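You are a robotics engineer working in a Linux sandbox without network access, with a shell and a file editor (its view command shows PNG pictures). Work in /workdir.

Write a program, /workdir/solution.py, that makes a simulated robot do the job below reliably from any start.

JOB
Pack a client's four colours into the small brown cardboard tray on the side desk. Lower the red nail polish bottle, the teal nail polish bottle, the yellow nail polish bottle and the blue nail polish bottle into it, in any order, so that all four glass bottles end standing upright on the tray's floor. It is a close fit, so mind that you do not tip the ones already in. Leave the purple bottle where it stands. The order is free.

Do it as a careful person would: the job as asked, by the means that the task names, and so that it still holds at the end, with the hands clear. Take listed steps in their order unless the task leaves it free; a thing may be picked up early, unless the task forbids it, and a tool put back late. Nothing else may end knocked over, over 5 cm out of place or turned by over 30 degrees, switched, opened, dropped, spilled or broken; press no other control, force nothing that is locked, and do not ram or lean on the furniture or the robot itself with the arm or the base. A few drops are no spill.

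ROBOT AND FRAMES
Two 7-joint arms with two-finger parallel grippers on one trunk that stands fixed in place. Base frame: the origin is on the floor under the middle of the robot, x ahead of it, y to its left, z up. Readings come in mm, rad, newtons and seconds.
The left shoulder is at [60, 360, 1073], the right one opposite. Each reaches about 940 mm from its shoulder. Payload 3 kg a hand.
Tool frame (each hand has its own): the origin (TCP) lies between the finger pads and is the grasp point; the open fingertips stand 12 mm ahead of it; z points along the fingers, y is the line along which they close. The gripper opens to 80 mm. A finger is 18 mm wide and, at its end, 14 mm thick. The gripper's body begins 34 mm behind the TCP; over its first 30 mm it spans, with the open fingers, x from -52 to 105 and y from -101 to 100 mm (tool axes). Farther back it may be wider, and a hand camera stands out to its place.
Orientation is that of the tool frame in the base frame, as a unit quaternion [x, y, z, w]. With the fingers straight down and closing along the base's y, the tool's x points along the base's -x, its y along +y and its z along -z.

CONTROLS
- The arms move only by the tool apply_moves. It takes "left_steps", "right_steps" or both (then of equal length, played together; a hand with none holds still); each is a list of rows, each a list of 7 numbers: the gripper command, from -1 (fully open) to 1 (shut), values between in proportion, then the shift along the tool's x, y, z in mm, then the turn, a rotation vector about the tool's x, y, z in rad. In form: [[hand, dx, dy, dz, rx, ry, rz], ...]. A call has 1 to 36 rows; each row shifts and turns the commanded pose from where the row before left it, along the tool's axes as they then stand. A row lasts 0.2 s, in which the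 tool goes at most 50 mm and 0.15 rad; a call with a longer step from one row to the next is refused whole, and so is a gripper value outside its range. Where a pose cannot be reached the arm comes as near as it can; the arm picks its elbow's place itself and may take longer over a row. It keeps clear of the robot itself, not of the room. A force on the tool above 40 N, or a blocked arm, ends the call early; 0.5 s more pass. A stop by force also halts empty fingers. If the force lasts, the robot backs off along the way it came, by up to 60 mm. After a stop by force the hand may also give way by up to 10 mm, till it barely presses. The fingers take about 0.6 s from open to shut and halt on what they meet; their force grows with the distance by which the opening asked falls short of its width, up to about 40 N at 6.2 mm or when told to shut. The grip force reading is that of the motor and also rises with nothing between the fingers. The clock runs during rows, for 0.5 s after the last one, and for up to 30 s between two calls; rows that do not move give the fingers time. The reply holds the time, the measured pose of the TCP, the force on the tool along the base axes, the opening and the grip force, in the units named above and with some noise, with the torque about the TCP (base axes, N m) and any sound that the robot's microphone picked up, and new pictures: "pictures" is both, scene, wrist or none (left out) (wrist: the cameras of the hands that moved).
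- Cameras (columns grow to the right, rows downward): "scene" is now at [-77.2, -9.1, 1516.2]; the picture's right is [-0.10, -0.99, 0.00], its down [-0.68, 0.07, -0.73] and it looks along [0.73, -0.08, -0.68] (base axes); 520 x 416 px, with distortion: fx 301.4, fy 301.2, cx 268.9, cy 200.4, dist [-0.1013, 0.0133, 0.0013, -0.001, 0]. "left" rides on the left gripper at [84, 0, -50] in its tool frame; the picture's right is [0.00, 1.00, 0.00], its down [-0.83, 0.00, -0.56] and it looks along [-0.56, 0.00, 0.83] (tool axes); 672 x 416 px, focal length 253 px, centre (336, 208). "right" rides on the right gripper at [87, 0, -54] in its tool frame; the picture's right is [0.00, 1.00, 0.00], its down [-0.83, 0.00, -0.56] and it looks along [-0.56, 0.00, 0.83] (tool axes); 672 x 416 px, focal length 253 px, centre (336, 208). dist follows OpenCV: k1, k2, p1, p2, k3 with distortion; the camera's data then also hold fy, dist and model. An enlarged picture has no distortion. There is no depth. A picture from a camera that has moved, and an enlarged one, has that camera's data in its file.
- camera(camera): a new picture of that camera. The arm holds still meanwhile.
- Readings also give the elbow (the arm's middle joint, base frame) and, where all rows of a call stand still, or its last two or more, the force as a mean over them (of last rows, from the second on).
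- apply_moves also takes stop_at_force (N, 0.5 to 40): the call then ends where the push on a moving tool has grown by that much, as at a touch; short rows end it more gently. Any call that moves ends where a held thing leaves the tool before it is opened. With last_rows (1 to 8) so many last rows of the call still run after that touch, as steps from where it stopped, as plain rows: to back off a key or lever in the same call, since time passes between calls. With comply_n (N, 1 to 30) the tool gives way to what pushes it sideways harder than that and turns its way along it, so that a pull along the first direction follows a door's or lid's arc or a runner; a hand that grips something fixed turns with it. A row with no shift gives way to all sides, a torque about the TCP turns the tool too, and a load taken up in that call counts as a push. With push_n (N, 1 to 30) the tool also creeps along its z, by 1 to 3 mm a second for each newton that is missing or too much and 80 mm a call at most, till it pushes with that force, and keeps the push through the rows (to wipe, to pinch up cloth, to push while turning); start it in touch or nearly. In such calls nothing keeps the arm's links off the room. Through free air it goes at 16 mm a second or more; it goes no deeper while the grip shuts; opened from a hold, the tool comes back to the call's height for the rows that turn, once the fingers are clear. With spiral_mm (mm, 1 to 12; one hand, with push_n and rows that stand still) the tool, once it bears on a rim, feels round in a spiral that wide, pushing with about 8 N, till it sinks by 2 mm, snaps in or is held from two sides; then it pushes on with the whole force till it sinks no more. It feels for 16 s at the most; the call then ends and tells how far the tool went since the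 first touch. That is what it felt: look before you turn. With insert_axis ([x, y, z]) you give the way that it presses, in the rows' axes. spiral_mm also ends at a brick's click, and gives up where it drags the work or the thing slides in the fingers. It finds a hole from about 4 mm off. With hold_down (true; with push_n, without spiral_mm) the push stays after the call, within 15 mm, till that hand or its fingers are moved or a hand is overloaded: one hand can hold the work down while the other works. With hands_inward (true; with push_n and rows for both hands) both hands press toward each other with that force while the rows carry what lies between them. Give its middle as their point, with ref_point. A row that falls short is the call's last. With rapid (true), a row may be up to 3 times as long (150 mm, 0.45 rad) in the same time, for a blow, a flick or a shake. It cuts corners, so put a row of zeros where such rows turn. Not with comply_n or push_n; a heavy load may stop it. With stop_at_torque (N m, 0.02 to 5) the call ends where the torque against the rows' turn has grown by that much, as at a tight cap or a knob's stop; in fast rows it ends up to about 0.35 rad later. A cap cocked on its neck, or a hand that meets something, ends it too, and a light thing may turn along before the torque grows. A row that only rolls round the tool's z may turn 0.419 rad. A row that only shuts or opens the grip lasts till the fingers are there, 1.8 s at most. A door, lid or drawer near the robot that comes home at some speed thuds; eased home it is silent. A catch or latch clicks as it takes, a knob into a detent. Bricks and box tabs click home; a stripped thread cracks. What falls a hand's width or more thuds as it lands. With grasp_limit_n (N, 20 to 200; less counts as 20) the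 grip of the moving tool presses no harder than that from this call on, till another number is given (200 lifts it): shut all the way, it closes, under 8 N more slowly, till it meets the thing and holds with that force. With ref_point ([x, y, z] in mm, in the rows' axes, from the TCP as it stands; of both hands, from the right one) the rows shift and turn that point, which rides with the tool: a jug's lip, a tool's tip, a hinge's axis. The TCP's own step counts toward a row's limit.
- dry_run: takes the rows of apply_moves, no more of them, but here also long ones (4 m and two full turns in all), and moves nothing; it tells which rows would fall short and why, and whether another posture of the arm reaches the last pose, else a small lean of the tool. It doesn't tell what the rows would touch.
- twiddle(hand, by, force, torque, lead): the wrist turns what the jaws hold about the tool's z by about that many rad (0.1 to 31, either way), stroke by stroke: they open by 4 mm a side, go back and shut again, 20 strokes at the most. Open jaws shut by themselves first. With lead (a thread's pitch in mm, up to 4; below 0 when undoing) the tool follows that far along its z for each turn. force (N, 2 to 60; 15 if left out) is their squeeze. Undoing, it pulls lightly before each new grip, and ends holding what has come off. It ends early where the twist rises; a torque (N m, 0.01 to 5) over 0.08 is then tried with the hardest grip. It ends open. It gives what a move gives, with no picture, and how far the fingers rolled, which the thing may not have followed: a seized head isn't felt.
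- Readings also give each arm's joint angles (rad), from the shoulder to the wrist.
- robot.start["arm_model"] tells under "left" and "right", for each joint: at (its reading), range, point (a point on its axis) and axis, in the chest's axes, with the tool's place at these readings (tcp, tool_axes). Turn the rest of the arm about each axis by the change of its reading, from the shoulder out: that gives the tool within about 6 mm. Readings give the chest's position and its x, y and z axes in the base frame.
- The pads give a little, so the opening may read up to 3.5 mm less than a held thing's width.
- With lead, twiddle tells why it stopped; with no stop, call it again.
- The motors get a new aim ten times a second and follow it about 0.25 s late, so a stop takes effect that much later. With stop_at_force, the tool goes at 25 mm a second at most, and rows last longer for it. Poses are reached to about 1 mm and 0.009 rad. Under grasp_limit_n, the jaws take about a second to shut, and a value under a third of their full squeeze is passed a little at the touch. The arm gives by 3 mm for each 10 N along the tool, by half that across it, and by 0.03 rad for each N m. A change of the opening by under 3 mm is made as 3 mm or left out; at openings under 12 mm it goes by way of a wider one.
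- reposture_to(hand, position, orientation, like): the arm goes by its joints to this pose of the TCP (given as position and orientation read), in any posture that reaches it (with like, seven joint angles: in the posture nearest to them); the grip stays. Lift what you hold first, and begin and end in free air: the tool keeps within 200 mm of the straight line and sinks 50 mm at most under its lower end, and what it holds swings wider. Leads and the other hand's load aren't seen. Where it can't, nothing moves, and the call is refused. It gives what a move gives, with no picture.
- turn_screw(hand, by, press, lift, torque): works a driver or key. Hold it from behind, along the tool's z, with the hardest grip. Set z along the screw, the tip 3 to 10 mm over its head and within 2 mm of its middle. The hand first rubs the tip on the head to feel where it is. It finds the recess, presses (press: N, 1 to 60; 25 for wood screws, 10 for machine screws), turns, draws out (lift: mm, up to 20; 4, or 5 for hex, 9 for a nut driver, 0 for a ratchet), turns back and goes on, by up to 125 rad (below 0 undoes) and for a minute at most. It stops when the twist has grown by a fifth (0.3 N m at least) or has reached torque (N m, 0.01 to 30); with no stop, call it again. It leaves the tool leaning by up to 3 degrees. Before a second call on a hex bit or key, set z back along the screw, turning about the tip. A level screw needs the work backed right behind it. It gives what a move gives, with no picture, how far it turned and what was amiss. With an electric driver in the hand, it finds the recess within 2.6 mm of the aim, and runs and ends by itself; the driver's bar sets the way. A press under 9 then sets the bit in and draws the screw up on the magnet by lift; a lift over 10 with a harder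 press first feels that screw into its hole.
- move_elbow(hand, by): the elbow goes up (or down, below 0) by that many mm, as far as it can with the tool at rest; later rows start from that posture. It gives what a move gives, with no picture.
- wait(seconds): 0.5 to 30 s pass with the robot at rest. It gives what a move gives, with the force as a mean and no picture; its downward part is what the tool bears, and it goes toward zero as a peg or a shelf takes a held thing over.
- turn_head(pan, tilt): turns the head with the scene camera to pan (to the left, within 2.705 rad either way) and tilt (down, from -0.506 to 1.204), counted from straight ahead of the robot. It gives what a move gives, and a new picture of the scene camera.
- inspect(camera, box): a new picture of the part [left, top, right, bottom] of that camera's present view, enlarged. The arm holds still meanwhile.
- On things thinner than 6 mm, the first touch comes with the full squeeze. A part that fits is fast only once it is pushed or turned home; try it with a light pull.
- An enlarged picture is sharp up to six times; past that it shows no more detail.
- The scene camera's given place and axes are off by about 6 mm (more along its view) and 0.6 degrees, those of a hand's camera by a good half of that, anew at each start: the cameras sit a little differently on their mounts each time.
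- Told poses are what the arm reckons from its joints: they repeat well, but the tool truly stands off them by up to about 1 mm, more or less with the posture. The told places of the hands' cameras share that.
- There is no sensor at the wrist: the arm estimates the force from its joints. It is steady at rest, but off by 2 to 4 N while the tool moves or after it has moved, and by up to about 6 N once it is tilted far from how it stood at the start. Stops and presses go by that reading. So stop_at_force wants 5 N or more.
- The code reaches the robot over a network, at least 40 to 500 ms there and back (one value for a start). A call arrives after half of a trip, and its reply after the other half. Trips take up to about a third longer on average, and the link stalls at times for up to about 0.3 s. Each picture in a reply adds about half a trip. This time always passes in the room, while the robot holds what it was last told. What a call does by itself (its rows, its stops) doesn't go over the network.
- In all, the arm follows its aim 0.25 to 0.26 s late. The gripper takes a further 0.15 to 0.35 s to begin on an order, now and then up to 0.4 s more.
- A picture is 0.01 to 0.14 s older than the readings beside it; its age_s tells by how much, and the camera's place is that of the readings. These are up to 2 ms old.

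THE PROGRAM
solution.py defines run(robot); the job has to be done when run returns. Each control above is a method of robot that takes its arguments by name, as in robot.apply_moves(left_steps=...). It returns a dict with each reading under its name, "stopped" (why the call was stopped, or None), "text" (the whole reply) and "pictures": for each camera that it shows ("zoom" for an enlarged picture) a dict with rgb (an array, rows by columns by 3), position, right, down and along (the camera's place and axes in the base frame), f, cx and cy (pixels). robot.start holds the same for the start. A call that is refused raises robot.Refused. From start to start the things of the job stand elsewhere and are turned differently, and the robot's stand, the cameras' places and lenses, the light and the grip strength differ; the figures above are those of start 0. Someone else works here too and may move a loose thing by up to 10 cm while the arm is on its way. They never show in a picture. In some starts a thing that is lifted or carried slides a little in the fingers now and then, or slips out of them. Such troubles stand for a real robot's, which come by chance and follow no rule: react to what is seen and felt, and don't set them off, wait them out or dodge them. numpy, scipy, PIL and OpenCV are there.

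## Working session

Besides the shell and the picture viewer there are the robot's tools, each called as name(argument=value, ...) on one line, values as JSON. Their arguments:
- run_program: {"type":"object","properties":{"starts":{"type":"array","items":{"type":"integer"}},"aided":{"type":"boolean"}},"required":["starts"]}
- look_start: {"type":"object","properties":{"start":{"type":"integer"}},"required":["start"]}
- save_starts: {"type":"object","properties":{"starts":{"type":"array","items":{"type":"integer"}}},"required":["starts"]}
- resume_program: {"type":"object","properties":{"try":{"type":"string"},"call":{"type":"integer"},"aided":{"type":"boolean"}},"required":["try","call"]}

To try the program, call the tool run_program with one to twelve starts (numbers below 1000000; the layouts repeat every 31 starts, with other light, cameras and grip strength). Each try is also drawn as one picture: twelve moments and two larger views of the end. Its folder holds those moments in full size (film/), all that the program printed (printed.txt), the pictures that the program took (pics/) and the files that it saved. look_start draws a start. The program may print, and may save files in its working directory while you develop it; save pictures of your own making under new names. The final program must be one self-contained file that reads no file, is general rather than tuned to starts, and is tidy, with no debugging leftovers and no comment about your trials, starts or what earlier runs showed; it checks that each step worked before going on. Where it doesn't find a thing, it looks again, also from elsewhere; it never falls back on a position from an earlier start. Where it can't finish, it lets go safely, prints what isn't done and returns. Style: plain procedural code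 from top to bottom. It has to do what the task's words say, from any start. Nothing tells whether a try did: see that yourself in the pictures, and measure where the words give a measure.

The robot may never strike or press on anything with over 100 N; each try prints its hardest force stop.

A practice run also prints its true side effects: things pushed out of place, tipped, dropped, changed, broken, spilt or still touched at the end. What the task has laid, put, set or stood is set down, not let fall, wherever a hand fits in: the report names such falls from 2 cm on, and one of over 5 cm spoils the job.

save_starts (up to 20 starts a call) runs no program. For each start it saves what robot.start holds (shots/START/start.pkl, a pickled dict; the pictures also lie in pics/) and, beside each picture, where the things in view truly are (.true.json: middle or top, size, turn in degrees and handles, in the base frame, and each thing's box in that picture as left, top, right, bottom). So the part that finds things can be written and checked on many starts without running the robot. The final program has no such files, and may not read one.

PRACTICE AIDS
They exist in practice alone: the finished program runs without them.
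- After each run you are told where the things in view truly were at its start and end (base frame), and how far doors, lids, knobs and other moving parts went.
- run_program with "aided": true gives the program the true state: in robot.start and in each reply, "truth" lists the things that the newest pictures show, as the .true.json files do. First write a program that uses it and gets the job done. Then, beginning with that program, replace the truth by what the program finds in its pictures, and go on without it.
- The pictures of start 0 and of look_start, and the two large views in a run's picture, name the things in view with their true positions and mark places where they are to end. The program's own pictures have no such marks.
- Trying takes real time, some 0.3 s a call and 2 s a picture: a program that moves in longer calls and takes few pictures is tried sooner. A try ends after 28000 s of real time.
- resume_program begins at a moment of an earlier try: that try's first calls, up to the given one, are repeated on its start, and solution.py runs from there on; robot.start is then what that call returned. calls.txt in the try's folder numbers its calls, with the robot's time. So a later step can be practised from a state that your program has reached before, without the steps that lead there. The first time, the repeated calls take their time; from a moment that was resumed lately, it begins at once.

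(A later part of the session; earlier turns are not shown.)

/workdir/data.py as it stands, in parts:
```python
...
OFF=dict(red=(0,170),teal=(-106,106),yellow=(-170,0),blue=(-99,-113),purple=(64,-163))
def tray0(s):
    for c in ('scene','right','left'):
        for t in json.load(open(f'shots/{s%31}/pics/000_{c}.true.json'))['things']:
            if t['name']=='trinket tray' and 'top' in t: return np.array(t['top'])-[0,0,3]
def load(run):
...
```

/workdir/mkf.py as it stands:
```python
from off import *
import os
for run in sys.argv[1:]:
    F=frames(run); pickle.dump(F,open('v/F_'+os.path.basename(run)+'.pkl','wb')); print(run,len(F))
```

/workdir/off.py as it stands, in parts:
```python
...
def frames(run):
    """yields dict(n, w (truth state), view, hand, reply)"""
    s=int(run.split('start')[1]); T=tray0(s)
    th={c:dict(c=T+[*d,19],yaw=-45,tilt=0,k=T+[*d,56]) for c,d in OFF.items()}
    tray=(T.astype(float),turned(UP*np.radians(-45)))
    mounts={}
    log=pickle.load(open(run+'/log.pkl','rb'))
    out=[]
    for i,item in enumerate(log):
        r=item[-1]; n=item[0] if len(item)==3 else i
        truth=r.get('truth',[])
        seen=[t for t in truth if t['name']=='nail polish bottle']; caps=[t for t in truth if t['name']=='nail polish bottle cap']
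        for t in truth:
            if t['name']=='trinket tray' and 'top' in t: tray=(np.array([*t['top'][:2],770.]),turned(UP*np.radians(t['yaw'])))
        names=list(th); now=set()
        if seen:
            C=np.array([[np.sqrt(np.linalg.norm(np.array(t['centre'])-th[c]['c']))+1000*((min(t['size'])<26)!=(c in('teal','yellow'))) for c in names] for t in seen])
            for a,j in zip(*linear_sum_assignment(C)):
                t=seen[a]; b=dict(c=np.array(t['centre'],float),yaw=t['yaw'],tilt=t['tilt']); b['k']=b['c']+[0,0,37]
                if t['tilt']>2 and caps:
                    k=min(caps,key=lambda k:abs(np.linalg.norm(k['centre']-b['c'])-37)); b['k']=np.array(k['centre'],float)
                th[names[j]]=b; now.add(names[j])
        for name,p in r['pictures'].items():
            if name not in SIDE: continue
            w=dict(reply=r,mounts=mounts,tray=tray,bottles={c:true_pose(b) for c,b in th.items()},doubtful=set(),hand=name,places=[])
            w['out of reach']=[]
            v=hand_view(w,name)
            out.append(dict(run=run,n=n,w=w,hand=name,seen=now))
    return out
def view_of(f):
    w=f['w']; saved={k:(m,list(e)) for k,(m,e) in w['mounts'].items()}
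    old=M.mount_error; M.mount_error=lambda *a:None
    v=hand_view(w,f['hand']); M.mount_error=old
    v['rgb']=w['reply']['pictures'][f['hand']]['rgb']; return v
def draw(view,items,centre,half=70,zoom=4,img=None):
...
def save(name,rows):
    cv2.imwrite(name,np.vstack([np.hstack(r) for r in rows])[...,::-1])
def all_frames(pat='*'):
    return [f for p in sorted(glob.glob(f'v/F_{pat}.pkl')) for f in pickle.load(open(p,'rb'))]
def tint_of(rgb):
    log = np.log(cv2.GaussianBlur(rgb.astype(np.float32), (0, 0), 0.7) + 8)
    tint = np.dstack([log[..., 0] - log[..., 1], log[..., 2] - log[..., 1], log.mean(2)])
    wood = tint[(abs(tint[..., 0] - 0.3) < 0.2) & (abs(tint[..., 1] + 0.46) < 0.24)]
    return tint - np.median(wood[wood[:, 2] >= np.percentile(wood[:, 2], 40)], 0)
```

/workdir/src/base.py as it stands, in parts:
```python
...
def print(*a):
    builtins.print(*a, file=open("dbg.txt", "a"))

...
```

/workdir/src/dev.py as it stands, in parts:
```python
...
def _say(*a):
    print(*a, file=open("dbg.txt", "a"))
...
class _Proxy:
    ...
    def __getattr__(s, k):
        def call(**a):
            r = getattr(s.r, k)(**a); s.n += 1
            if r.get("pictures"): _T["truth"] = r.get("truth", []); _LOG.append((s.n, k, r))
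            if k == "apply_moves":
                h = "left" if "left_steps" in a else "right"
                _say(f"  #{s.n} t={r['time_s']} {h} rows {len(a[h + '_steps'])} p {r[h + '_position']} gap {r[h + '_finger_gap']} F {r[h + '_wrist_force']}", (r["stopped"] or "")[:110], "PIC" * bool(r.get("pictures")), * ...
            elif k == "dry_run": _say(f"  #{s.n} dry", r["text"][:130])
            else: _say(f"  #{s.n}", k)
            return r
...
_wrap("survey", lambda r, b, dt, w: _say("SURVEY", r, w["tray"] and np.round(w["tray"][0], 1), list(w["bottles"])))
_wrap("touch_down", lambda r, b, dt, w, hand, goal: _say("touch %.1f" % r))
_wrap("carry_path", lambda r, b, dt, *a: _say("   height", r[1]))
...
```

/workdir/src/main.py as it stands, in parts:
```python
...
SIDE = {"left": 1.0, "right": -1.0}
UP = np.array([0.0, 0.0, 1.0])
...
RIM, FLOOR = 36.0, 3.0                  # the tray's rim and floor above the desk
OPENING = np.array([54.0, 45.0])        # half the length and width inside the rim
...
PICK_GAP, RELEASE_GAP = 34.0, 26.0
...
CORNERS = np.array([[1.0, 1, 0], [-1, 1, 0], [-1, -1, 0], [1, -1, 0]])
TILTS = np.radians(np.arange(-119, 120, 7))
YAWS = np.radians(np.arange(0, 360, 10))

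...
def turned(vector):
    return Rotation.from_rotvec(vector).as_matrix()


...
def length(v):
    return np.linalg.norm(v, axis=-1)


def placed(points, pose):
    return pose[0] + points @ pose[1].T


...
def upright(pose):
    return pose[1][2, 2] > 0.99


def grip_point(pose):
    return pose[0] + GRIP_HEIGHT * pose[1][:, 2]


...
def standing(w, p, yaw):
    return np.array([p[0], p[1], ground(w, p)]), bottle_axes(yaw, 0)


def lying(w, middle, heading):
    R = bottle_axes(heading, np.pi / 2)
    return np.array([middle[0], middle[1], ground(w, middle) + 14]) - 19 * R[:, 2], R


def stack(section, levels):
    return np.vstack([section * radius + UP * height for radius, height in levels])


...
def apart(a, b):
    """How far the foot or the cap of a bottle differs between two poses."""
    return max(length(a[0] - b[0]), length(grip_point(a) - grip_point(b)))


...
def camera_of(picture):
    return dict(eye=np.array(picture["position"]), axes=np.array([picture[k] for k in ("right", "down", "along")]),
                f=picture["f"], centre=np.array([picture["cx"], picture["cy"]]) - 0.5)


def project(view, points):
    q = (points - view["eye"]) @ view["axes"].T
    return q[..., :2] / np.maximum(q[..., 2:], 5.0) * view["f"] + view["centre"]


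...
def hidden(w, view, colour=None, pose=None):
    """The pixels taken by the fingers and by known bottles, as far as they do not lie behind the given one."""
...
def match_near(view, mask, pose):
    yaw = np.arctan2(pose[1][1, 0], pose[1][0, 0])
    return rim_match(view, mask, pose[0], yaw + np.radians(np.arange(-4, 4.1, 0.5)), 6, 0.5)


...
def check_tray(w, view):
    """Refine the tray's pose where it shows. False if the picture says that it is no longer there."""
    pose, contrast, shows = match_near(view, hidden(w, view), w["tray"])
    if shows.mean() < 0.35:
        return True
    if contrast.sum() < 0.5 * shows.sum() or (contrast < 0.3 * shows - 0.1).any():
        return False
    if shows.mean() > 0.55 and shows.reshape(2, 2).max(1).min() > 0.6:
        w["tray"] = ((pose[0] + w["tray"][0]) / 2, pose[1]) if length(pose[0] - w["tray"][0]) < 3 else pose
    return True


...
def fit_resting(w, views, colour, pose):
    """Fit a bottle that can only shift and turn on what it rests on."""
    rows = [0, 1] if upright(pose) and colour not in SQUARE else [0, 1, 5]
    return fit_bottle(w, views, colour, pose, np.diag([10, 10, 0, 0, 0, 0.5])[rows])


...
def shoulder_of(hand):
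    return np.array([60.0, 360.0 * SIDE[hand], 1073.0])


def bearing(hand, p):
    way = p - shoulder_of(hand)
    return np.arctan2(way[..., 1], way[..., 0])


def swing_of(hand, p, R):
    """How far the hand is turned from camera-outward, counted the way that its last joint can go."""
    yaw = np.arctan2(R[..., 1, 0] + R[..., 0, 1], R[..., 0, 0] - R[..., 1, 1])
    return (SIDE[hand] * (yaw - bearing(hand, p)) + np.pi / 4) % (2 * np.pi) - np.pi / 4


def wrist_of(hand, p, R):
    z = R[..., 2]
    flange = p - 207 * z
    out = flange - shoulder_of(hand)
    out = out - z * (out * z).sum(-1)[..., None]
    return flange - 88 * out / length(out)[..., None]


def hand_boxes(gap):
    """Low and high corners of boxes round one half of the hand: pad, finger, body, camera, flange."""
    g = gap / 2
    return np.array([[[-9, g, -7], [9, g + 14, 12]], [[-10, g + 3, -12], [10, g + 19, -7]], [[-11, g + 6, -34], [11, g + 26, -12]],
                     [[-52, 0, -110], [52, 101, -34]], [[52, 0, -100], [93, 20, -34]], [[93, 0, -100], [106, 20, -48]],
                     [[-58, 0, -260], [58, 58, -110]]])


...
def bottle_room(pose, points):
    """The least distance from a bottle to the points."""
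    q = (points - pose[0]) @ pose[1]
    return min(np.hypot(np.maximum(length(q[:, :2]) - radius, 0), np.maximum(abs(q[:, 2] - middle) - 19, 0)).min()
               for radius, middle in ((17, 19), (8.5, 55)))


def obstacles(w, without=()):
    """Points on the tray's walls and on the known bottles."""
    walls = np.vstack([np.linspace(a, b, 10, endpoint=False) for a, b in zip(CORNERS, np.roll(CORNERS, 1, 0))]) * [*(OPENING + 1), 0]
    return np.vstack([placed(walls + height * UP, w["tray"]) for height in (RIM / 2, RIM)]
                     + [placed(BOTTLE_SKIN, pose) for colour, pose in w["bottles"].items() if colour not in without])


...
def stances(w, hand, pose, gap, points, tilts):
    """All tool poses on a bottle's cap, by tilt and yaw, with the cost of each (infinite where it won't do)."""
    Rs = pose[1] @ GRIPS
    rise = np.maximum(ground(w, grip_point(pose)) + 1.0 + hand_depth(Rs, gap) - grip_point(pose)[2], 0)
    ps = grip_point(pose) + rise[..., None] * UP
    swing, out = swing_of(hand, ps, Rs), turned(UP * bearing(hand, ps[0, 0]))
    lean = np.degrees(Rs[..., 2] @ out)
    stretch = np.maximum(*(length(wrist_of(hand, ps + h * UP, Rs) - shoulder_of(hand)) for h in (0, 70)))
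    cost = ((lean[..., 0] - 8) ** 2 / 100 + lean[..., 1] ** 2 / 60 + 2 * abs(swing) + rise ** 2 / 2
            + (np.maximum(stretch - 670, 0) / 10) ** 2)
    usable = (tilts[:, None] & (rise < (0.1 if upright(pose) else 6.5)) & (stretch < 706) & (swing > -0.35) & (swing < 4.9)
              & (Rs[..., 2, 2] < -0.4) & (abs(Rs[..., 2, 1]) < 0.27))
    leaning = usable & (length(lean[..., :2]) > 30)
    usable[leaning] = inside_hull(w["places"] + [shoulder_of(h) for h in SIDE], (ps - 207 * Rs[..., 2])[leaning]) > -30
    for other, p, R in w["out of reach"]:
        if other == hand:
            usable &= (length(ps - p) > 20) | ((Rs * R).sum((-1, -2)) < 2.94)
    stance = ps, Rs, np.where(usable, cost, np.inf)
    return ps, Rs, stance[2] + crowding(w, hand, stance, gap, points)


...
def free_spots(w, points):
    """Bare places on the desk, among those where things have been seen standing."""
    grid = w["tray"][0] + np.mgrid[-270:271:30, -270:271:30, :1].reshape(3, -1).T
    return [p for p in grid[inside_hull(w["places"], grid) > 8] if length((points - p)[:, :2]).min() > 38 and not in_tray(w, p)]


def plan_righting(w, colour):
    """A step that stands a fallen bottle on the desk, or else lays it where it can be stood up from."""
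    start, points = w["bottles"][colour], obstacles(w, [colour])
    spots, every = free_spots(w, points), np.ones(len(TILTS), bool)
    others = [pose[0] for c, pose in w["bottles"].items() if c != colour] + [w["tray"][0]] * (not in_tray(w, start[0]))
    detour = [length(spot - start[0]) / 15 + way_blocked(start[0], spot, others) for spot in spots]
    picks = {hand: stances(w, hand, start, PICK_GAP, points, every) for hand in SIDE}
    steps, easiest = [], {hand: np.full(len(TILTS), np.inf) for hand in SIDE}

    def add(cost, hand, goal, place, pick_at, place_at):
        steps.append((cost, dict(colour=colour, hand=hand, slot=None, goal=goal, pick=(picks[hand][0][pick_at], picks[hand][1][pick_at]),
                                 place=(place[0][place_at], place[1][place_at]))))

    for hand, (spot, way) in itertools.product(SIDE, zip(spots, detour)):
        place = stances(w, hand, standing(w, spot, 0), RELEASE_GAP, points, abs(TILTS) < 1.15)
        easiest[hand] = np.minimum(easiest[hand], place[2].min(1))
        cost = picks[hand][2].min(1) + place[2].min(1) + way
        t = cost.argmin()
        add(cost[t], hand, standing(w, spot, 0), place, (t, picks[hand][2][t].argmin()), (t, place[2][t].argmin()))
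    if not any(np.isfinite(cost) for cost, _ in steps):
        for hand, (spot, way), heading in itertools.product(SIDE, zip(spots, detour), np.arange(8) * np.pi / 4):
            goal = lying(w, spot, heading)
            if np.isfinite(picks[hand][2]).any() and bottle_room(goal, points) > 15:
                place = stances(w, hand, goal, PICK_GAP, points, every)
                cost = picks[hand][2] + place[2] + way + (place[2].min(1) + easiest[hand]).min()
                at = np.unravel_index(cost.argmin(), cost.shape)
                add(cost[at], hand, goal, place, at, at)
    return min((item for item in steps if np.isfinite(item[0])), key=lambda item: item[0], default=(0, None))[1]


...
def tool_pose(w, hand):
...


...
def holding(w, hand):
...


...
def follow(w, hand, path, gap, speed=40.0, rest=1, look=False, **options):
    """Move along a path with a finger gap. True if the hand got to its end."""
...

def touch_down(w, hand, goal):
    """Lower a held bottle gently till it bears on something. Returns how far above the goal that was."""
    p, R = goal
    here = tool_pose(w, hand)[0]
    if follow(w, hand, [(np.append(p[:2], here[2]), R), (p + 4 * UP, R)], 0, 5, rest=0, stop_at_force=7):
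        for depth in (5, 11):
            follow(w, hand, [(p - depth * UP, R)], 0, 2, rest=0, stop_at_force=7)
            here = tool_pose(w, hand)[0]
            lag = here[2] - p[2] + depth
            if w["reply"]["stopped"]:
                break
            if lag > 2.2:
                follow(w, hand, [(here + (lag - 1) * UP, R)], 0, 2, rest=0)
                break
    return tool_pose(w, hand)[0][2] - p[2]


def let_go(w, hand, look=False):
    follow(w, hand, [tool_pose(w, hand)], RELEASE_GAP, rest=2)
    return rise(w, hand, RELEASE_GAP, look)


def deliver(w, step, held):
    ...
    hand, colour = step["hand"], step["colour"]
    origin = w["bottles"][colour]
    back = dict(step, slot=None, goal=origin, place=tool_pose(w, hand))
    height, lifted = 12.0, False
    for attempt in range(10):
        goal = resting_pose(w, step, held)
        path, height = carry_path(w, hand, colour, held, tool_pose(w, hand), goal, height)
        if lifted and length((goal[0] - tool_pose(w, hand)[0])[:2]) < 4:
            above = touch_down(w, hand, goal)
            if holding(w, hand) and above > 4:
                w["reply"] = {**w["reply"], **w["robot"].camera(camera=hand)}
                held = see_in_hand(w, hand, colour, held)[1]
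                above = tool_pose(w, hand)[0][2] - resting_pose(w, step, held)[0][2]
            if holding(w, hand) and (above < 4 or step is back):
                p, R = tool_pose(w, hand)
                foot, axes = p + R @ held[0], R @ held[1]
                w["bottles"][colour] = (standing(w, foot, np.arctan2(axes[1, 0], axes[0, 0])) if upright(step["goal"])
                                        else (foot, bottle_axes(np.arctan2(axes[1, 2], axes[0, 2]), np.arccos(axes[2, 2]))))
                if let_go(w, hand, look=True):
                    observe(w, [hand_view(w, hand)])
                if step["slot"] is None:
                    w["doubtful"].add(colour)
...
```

```bash
cd /workdir && python3 mkf.py runs/010_start8 & cd /workdir && python3 mkf.py runs/010_start1; wait; cat > t.py <<'EOF'
from off import *
F=all_frames('010*')
rows=[[],[]]
for i,(run,n,c) in enumerate((('8',61,'blue'),('8',63,'blue'),('8',74,'blue'),('8',76,'blue'),('8',93,'blue'),('1',65,'red'),('1',67,'red'),('1',70,'red'))):
    f=[f for f in F if f['n']==n and f['run'].endswith(run)][0]; v=view_of(f); w=f['w']; b=w['bottles'][c]
    fit=fit_resting(w,[v],c,b); print(n,np.round(fit['shares'],2),fit['shows'],apart(fit['pose'],b))
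    rows[i//4].append(draw(v,[(c,b,(0,255,0)),(c,fit['pose'],(255,0,255))],grip_point(b)-20*b[1][:,2],half=180,zoom=1))
save('v/a.png',rows)
EOF
python3 t.py
```

```text
Traceback (most recent call last):
  File "/workdir/mkf.py", line 4, in <module>
    F=frames(run); pickle.dump(F,open('v/F_'+os.path.basename(run)+'.pkl','wb')); print(run,len(F))
  File "/workdir/off.py", line 39, in frames
    v=hand_view(w,name)
  File "/workdir/src/main.py", line 200, in hand_view
    picture, gap, (p, R) = w["reply"]["pictures"][hand], finger_gap(w, hand), tool_pose(w, hand)
                                                         ~~~~~~~~~~^^^^^^^^^
  File "/workdir/src/main.py", line 689, in finger_gap
    return w["reply"][hand + "_finger_gap"]
           ~~~~~~~~~~^^^^^^^^^^^^^^^^^^^^^^
KeyError: 'right_finger_gap'
Traceback (most recent call last):
  File "/workdir/mkf.py", line 4, in <module>
    F=frames(run); pickle.dump(F,open('v/F_'+os.path.basename(run)+'.pkl','wb')); print(run,len(F))
  File "/workdir/off.py", line 39, in frames
    v=hand_view(w,name)
  File "/workdir/src/main.py", line 200, in hand_view
    picture, gap, (p, R) = w["reply"]["pictures"][hand], finger_gap(w, hand), tool_pose(w, hand)
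                                                         ~~~~~~~~~~^^^^^^^^^
  File "/workdir/src/main.py", line 689, in finger_gap
    return w["reply"][hand + "_finger_gap"]
           ~~~~~~~~~~^^^^^^^^^^^^^^^^^^^^^^
KeyError: 'left_finger_gap'
Traceback (most recent call last):
  File "/workdir/t.py", line 5, in <module>
    f=[f for f in F if f['n']==n and f['run'].endswith(run)][0]; v=view_of(f); w=f['w']; b=w['bottles'][c]
      ~~~~~~~~~~~~~~~~~~~~~~~~~~~~~~~~~~~~~~~~~~~~~~~~~~~~~~^^^
IndexError: list index out of range
```

View /workdir/v/a.png

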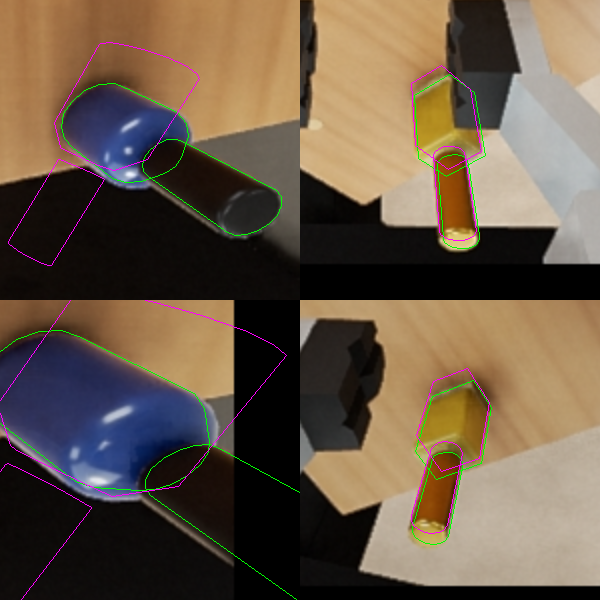

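```bash
cd /workdir && sed -i "s/            if name not in SIDE: continue/            if name not in SIDE or name+'_finger_gap' not in r: continue/" off.py && (python3 mkf.py runs/010_start8 & python3 mkf.py runs/010_start1; wait) && python3 t.py
```

```text
runs/010_start1 66
runs/010_start8 91
61 [0.91 0.95 0.98] 1 1.239599212961824
63 [0.52 0.97 0.97] 1 7.238050647713198
74 [0.77 0.99 0.93] 0.6759842361155421 3.014579163134187
76 [0.81 1.   0.99] 0.686455043296454 1.0155327720929237
93 [0.89 0.92 0.97] 1 1.836053808453694
65 [0.79 0.95 0.92] 1 1.3227477709967563
67 [0.85 0.96 0.91] 1 0.6703790316427858
70 [0.73 0.99 0.96] 1 2.8572211242215535
```

View /workdir/v/a.png

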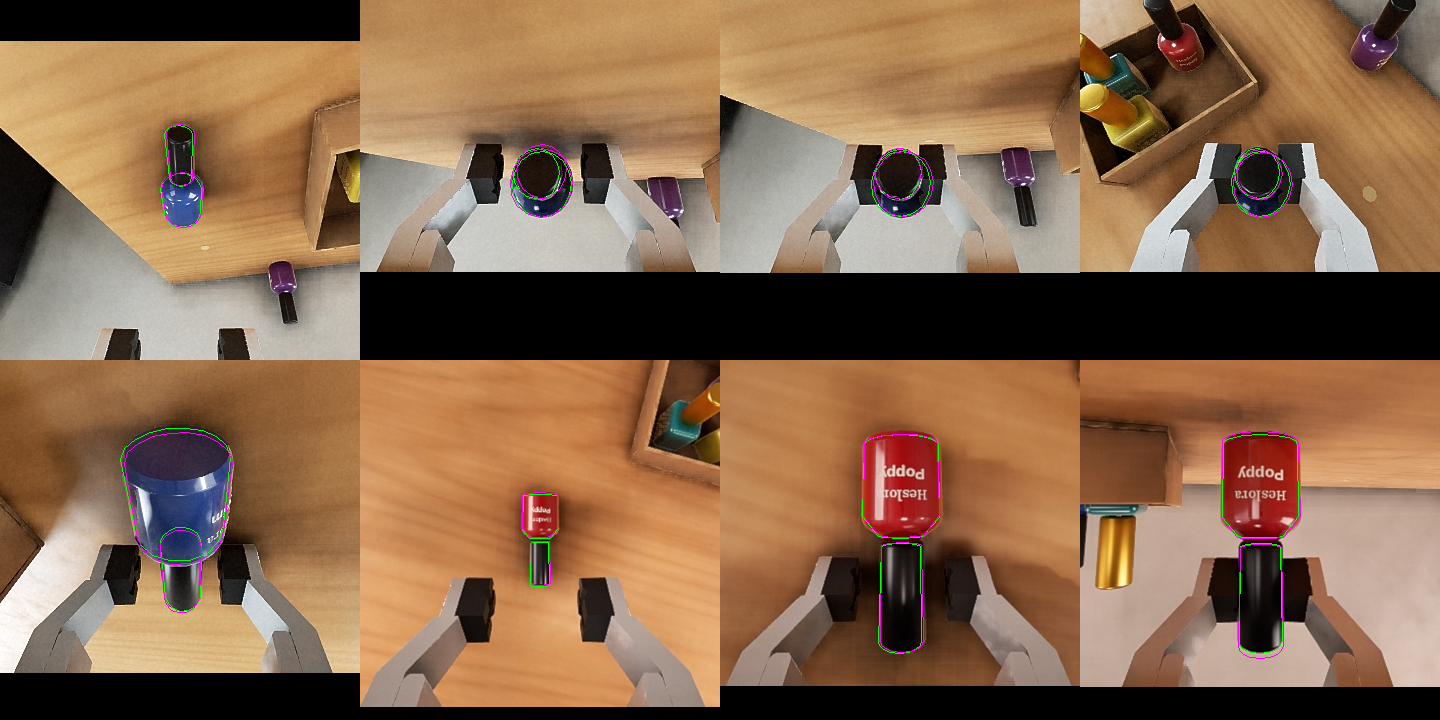

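```bash
cd /workdir && python3 - <<'EOF'
s=open('src/main.py').read()
def rep(a,b):
    global s
    assert s.count(a)==1,(s.count(a),a)
    s=s.replace(a,b)
rep('''def hand_boxes(gap):''','''def bend_of(hand, p, R):
    """How much steeper the fingers point than the forearm with the elbow up. Below zero the arm would drop its elbow."""
    reach, z = wrist_of(hand, p, R) - shoulder_of(hand), R[..., 2]
    span = length(reach)
    forearm = np.arcsin(reach[..., 2] / span) - np.arccos(np.minimum((span ** 2 + 393 ** 2 - 327 ** 2) / (2 * 393 * span), 1))
    return forearm - np.arctan2(z[..., 2], (z * reach)[..., :2].sum(-1) / length(reach[..., :2]))


def hand_boxes(gap):''')
rep('''    swing, out = swing_of(hand, ps, Rs), turned(UP * bearing(hand, ps[0, 0]))
    lean = np.degrees(Rs[..., 2] @ out)
''','''    swing, bend = swing_of(hand, ps, Rs), bend_of(hand, ps, Rs)
    lean = np.degrees(Rs[..., 2] @ turned(UP * bearing(hand, ps[0, 0])))
''')
rep('''    cost = ((lean[..., 0] - 8) ** 2 / 100 + lean[..., 1] ** 2 / 60 + 2 * abs(swing) + rise ** 2 / 2
            + (np.maximum(stretch - 670, 0) / 10) ** 2)
    usable = (tilts[:, None] & (rise < (0.1 if upright(pose) else 6.5)) & (stretch < 706) & (swing > -0.35) & (swing < 4.9)
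              & (Rs[..., 2, 2] < -0.4) & (abs(Rs[..., 2, 1]) < 0.27))
''','''    cost = (length(lean[..., :2] - [8, 0]) ** 2 / 90 + 2 * abs(swing) + rise ** 2 / 2
            + (np.maximum(stretch - 670, 0) / 10) ** 2 + (np.maximum(0.3 - bend, 0) / 0.06) ** 2)
    usable = (tilts[:, None] & (rise < (0.1 if upright(pose) else 6.5)) & (stretch < 706) & (bend > -0.05)
              & (swing > -0.35) & (swing < 3.8) & (Rs[..., 2, 2] < -0.5) & (abs(Rs[..., 2, 1]) < 0.27))
''')
rep('[leaning]) > -30','[leaning]) > -20')
rep('''TILTS = np.radians(np.arange(-119, 120, 7))
''','''TILTS = np.radians([*range(-119, 36, 7), *range(84, 120, 7)])    # in between, the cap would hide the bottle from the camera
''')
rep('''    if not any(np.isfinite(cost) for cost, _ in steps):
        for hand, (spot, way), heading in itertools.product(SIDE, zip(spots, detour), np.arange(8) * np.pi / 4):
            goal = lying(w, spot, heading)
            if np.isfinite(picks[hand][2]).any() and bottle_room(goal, points) > 15:
                place = stances(w, hand, goal, PICK_GAP, points, every)
                cost = picks[hand][2] + place[2] + way + (place[2].min(1) + easiest[hand]).min()
                at = np.unravel_index(cost.argmin(), cost.shape)
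                add(cost[at], hand, goal, place, at, at)
''','''    for hand, (spot, way), heading in itertools.product(SIDE, zip(spots, detour), np.arange(8) * np.pi / 4):
        goal = lying(w, spot, heading)
        if np.isfinite(picks[hand][2]).any() and bottle_room(goal, points) > 15:
            place = stances(w, hand, goal, PICK_GAP, points, every)
            cost = 30 + picks[hand][2] + place[2] + way + (place[2].min(1) + easiest[hand]).min()
            at = np.unravel_index(cost.argmin(), cost.shape)
            add(cost[at], hand, goal, place, at, at)
''')
rep('''    pose, contrast, shows = match_near(view, hidden(w, view), w["tray"])
    if shows.mean() < 0.35:
        return True
''','''    pose, contrast, shows = match_near(view, hidden(w, view), w["tray"])
    sight = view["eye"] - w["tray"][0] - RIM * UP
    if shows.mean() < 0.35 or sight[2] < 0.45 * length(sight):
        return True
''')
old=s[s.index('def touch_down('):s.index('def let_go(')]
rep(old,'''def touch_down(w, hand, goal, firmly):
    """Lower a held bottle gently, if firmly then till it bears on something. Returns how far above the goal it stopped.

    A bottle that lies, or stands in a leaning hand, must not be pressed down: that would prise its cap off."""
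    p, R = goal
    here = tool_pose(w, hand)[0]
    if follow(w, hand, [(np.append(p[:2], here[2]), R), (p + 3.5 * UP, R)], 0, 5, rest=0, stop_at_force=7) and firmly:
        for depth in (4, 10):
            follow(w, hand, [(p - depth * UP, R)], 0, 1.5, rest=0, stop_at_force=7)
            here = tool_pose(w, hand)[0]
            lag = here[2] - p[2] + depth
            if w["reply"]["stopped"]:
                break
            if lag > 2.2:
                follow(w, hand, [(here + (lag - 1) * UP, R)], 0, 2, rest=0)
                break
    return tool_pose(w, hand)[0][2] - p[2]


''')
rep('''            above = touch_down(w, hand, goal)
            if holding(w, hand) and above > 4:''','''            above = touch_down(w, hand, goal, upright(step["goal"]) and goal[1][2, 2] < -0.8)
            if holding(w, hand) and above > 6:''')
rep('(above < 4 or step is back)','(above < 6 or step is back)')
open('src/main.py','w').write(s)
s=open('src/dev.py').read()
s=s.replace('lambda r, b, dt, w, hand, goal: _say("touch','lambda r, b, dt, *a: _say("touch')
s=s.replace('''gap {r[h + '_finger_gap']} F''','''gap {r[h + '_finger_gap']} el {np.round(r[h + '_elbow']).astype(int)} F''')
open('src/dev.py','w').write(s)
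EOF
cat > tp.py <<'EOF'
from off import *
import time
# righting plans for every heading at several places
for s in (8,2,4):
    T=tray0(s).astype(float); tray=(T,turned(UP*np.radians(-45)))
    for c in ('blue','red'):
      for hd in range(0,360,45):
        w=dict(tray=tray,bottles={},hand=None); w['out of reach']=[]
        for k,d in OFF.items(): w['bottles'][k]=standing(w,T+[*d,0],-np.pi/4)
        w['places']=[p for p,_ in w['bottles'].values()]+list(placed(CORNERS*[*OPENING,0],tray))
        w['bottles'][c]=lying(w,w['bottles'][c][0],np.radians(hd)); t=time.time(); txt=''
        for i in range(4):
            st=plan_righting(w,c)
            if not st: txt+=' NONE'; break
            h=st['hand']; txt+=f" | {h} "+' '.join(f"sw{np.degrees(swing_of(h,*st[k])):.0f} l{np.degrees(np.arccos(-st[k][1][2,2])):.0f} b{bend_of(h,*st[k]):.2f}" for k in('pick','place'))+f" {np.round(st['goal'][0][:2]-T[:2])}"
            w['bottles'][c]=st['goal']
            if upright(st['goal']): break
        print(s,c,hd,txt,'%.1fs'%(time.time()-t))
EOF
export OMP_NUM_THREADS=1 OPENBLAS_NUM_THREADS=1; python3 tp.py
```

```text
8 blue 0  NONE 0.7s
8 blue 45  NONE 0.8s
8 blue 90  NONE 0.7s
8 blue 135  NONE 0.8s
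8 blue 180  NONE 0.7s
8 blue 225  NONE 0.7s
8 blue 270  NONE 0.7s
8 blue 315  NONE 0.7s
8 red 0  NONE 0.4s
8 red 45  NONE 0.4s
8 red 90  NONE 0.4s
8 red 135  NONE 0.5s
8 red 180  NONE 0.5s
8 red 225  NONE 0.4s
8 red 270  NONE 0.4s
8 red 315  NONE 0.4s
2 blue 0  | right sw24 l1 b1.15 sw161 l1 b1.16 [-47. -47.] | left sw74 l41 b0.98 sw218 l49 b0.27 [-30. -90.] 1.9s
2 blue 45  | right sw161 l1 b1.16 sw-19 l1 b1.16 [-47. -47.] | left sw74 l41 b0.98 sw218 l49 b0.27 [-30. -90.] 1.9s
2 blue 90  | right sw118 l1 b1.10 sw24 l1 b1.17 [ -11. -120.] | left sw31 l41 b0.27 sw218 l49 b0.27 [-30. -90.] 1.8s
2 blue 135  | left sw-14 l6 b0.90 sw77 l6 b1.13 [-77. -77.] | left sw77 l48 b1.02 sw149 l42 b0.27 [-60. -90.] 1.9s
2 blue 180  | left sw33 l6 b0.94 sw77 l6 b1.13 [-77. -77.] | left sw77 l48 b1.02 sw149 l42 b0.27 [-60. -90.] 1.8s
2 blue 225  | left sw79 l48 b1.10 sw149 l42 b0.27 [-60. -90.] 0.9s
2 blue 270  | right sw112 l6 b0.94 sw203 l6 b1.07 [  19. -120.] | left sw30 l41 b0.35 sw208 l49 b0.30 [   0. -120.] 1.7s
2 blue 315  | right sw67 l6 b1.18 sw203 l6 b1.07 [  19. -120.] | left sw30 l41 b0.35 sw208 l49 b0.30 [   0. -120.] 1.8s
2 red 0  NONE 0.5s
2 red 45  NONE 0.5s
2 red 90  NONE 0.4s
2 red 135  NONE 0.5s
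2 red 180  NONE 0.6s
2 red 225  NONE 0.6s
2 red 270  NONE 0.4s
2 red 315  NONE 0.5s
4 blue 0  NONE 1.2s
4 blue 45  NONE 1.1s
4 blue 90  NONE 1.0s
4 blue 135  | left sw4 l13 b0.65 sw48 l13 b0.97 [ -11. -120.] | left sw48 l41 b0.44 sw216 l49 b0.19 [ -30. -120.] 2.1s
4 blue 180  | left sw52 l6 b0.95 sw48 l6 b1.12 [ -11. -120.] | left sw48 l41 b0.44 sw216 l49 b0.19 [ -30. -120.] 2.7s
4 blue 225  | left sw97 l6 b1.20 sw48 l6 b1.12 [ -11. -120.] | left sw48 l41 b0.44 sw216 l49 b0.19 [ -30. -120.] 2.5s
4 blue 270  | left sw141 l8 b1.07 sw96 l8 b1.10 [-77. -77.] | left sw96 l41 b1.45 sw216 l49 b0.19 [ -30. -120.] 2.8s
4 blue 315  | left sw184 l8 b1.05 sw96 l8 b1.10 [-77. -77.] | left sw96 l41 b1.45 sw216 l49 b0.19 [ -30. -120.] 3.0s
4 red 0  NONE 1.2s
4 red 45  NONE 1.1s
4 red 90  NONE 1.0s
4 red 135  NONE 1.0s
4 red 180  NONE 1.0s
4 red 225  NONE 1.1s
4 red 270  NONE 1.1s
4 red 315  NONE 1.2s
```

```bash
cd /workdir && cat > t.py <<'EOF'
from off import *
s=8;c='red'
T=tray0(s).astype(float); tray=(T,turned(UP*np.radians(-45)))
w=dict(tray=tray,bottles={},hand=None); w['out of reach']=[]
for k,d in OFF.items(): w['bottles'][k]=standing(w,T+[*d,0],-np.pi/4)
w['places']=[p for p,_ in w['bottles'].values()]+list(placed(CORNERS*[*OPENING,0],tray))
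w['bottles'][c]=lying(w,w['bottles'][c][0],np.radians(180))
pts=obstacles(w,[c]); every=np.ones(len(TILTS),bool)
for h in SIDE:
    print(h,[(int(np.degrees(t)),round(x)) for t,x in zip(TILTS,stances(w,h,w['bottles'][c],34,pts,every)[2].min(1)) if np.isfinite(x)])
    for sp in free_spots(w,pts):
        for P in (pts,pts[:1]+1000):
            st=stances(w,h,standing(w,sp,0),26,P,(TILTS<-.6)); print('   ',sp[:2]-T[:2],[(int(np.degrees(t)),round(x)) for t,x in zip(TILTS,st[2].min(1)) if np.isfinite(x)],end='')
        print()
EOF
python3 t.py
```

```text
left [(-84, 54), (84, 60)]
    [-120.  -60.] []    [-120.  -60.] [(-49, 28), (-42, 27)]
    [-120.  -30.] []    [-120.  -30.] [(-49, 22), (-42, 18), (-35, 17)]
    [-120.   30.] []    [-120.   30.] [(-49, 21), (-42, 16), (-35, 13)]
    [-90. -30.] []    [-90. -30.] [(-49, 29), (-42, 28)]
    [-60. -60.] []    [-60. -60.] []
    [ -30. -120.] []    [ -30. -120.] []
    [-30. -90.] []    [-30. -90.] []
    [-30. 120.] []    [-30. 120.] [(-49, 23), (-42, 16), (-35, 13)]
    [   0. -120.] []    [   0. -120.] []
    [  0. 120.] [(-42, 48), (-35, 24)]    [  0. 120.] [(-49, 25), (-42, 21), (-35, 22)]
right []
    [-120.  -60.] [(-35, 35)]    [-120.  -60.] [(-49, 28), (-42, 19), (-35, 14)]
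    [-120.  -30.] []    [-120.  -30.] [(-49, 22), (-42, 18), (-35, 13)]
    [-120.   30.] [(-49, 33), (-42, 21), (-35, 17)]    [-120.   30.] [(-49, 22), (-42, 17), (-35, 13)]
    [-90. -30.] []    [-90. -30.] [(-49, 22), (-42, 18), (-35, 13)]
    [-60. -60.] [(-35, 35)]    [-60. -60.] [(-49, 41), (-42, 17), (-35, 13)]
    [ -30. -120.] []    [ -30. -120.] [(-49, 52), (-42, 26), (-35, 14)]
    [-30. -90.] []    [-30. -90.] [(-49, 46), (-42, 23), (-35, 13)]
    [-30. 120.] [(-35, 25)]    [-30. 120.] [(-49, 21), (-42, 17), (-35, 13)]
    [   0. -120.] [(-35, 27)]    [   0. -120.] [(-49, 41), (-42, 21), (-35, 13)]
    [  0. 120.] [(-42, 35), (-35, 22)]    [  0. 120.] [(-49, 21), (-42, 16), (-35, 13)]
```

```bash
cd /workdir && cat > t.py <<'EOF'
from off import *
rows=[[],[]]
for run in ('runs/010_start1','runs/010_start2','runs/010_start8','runs/009_start4'):
    T=tray0(int(run.split('start')[1])).astype(float)
    pic=[r for n,k,r in pickle.load(open(run+'/log.pkl','rb')) if n==6][0]['pictures']['zoom']; v=camera_of(pic)
    g=T+np.stack([*np.mgrid[400:-400:-2.2,400:-400:-2.2],np.zeros((364,364))],-1)
    px=project(v,g).astype(np.float32)
    im=cv2.remap(pic['rgb'],px[...,0],px[...,1],cv2.INTER_LINEAR); rows[0].append(im)
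    t=cv2.remap(tint_of(pic['rgb']).astype(np.float32),px[...,0],px[...,1],cv2.INTER_LINEAR,borderValue=(9,9,9))
    m=(abs(t[...,0])<.1)&(abs(t[...,1])<.12)&(abs(t[...,2])<.45); rows[1].append(np.dstack([m*255]*3).astype(np.uint8))
save('v/a.png',rows)
EOF
python3 t.py
```

```text
(no output)
```

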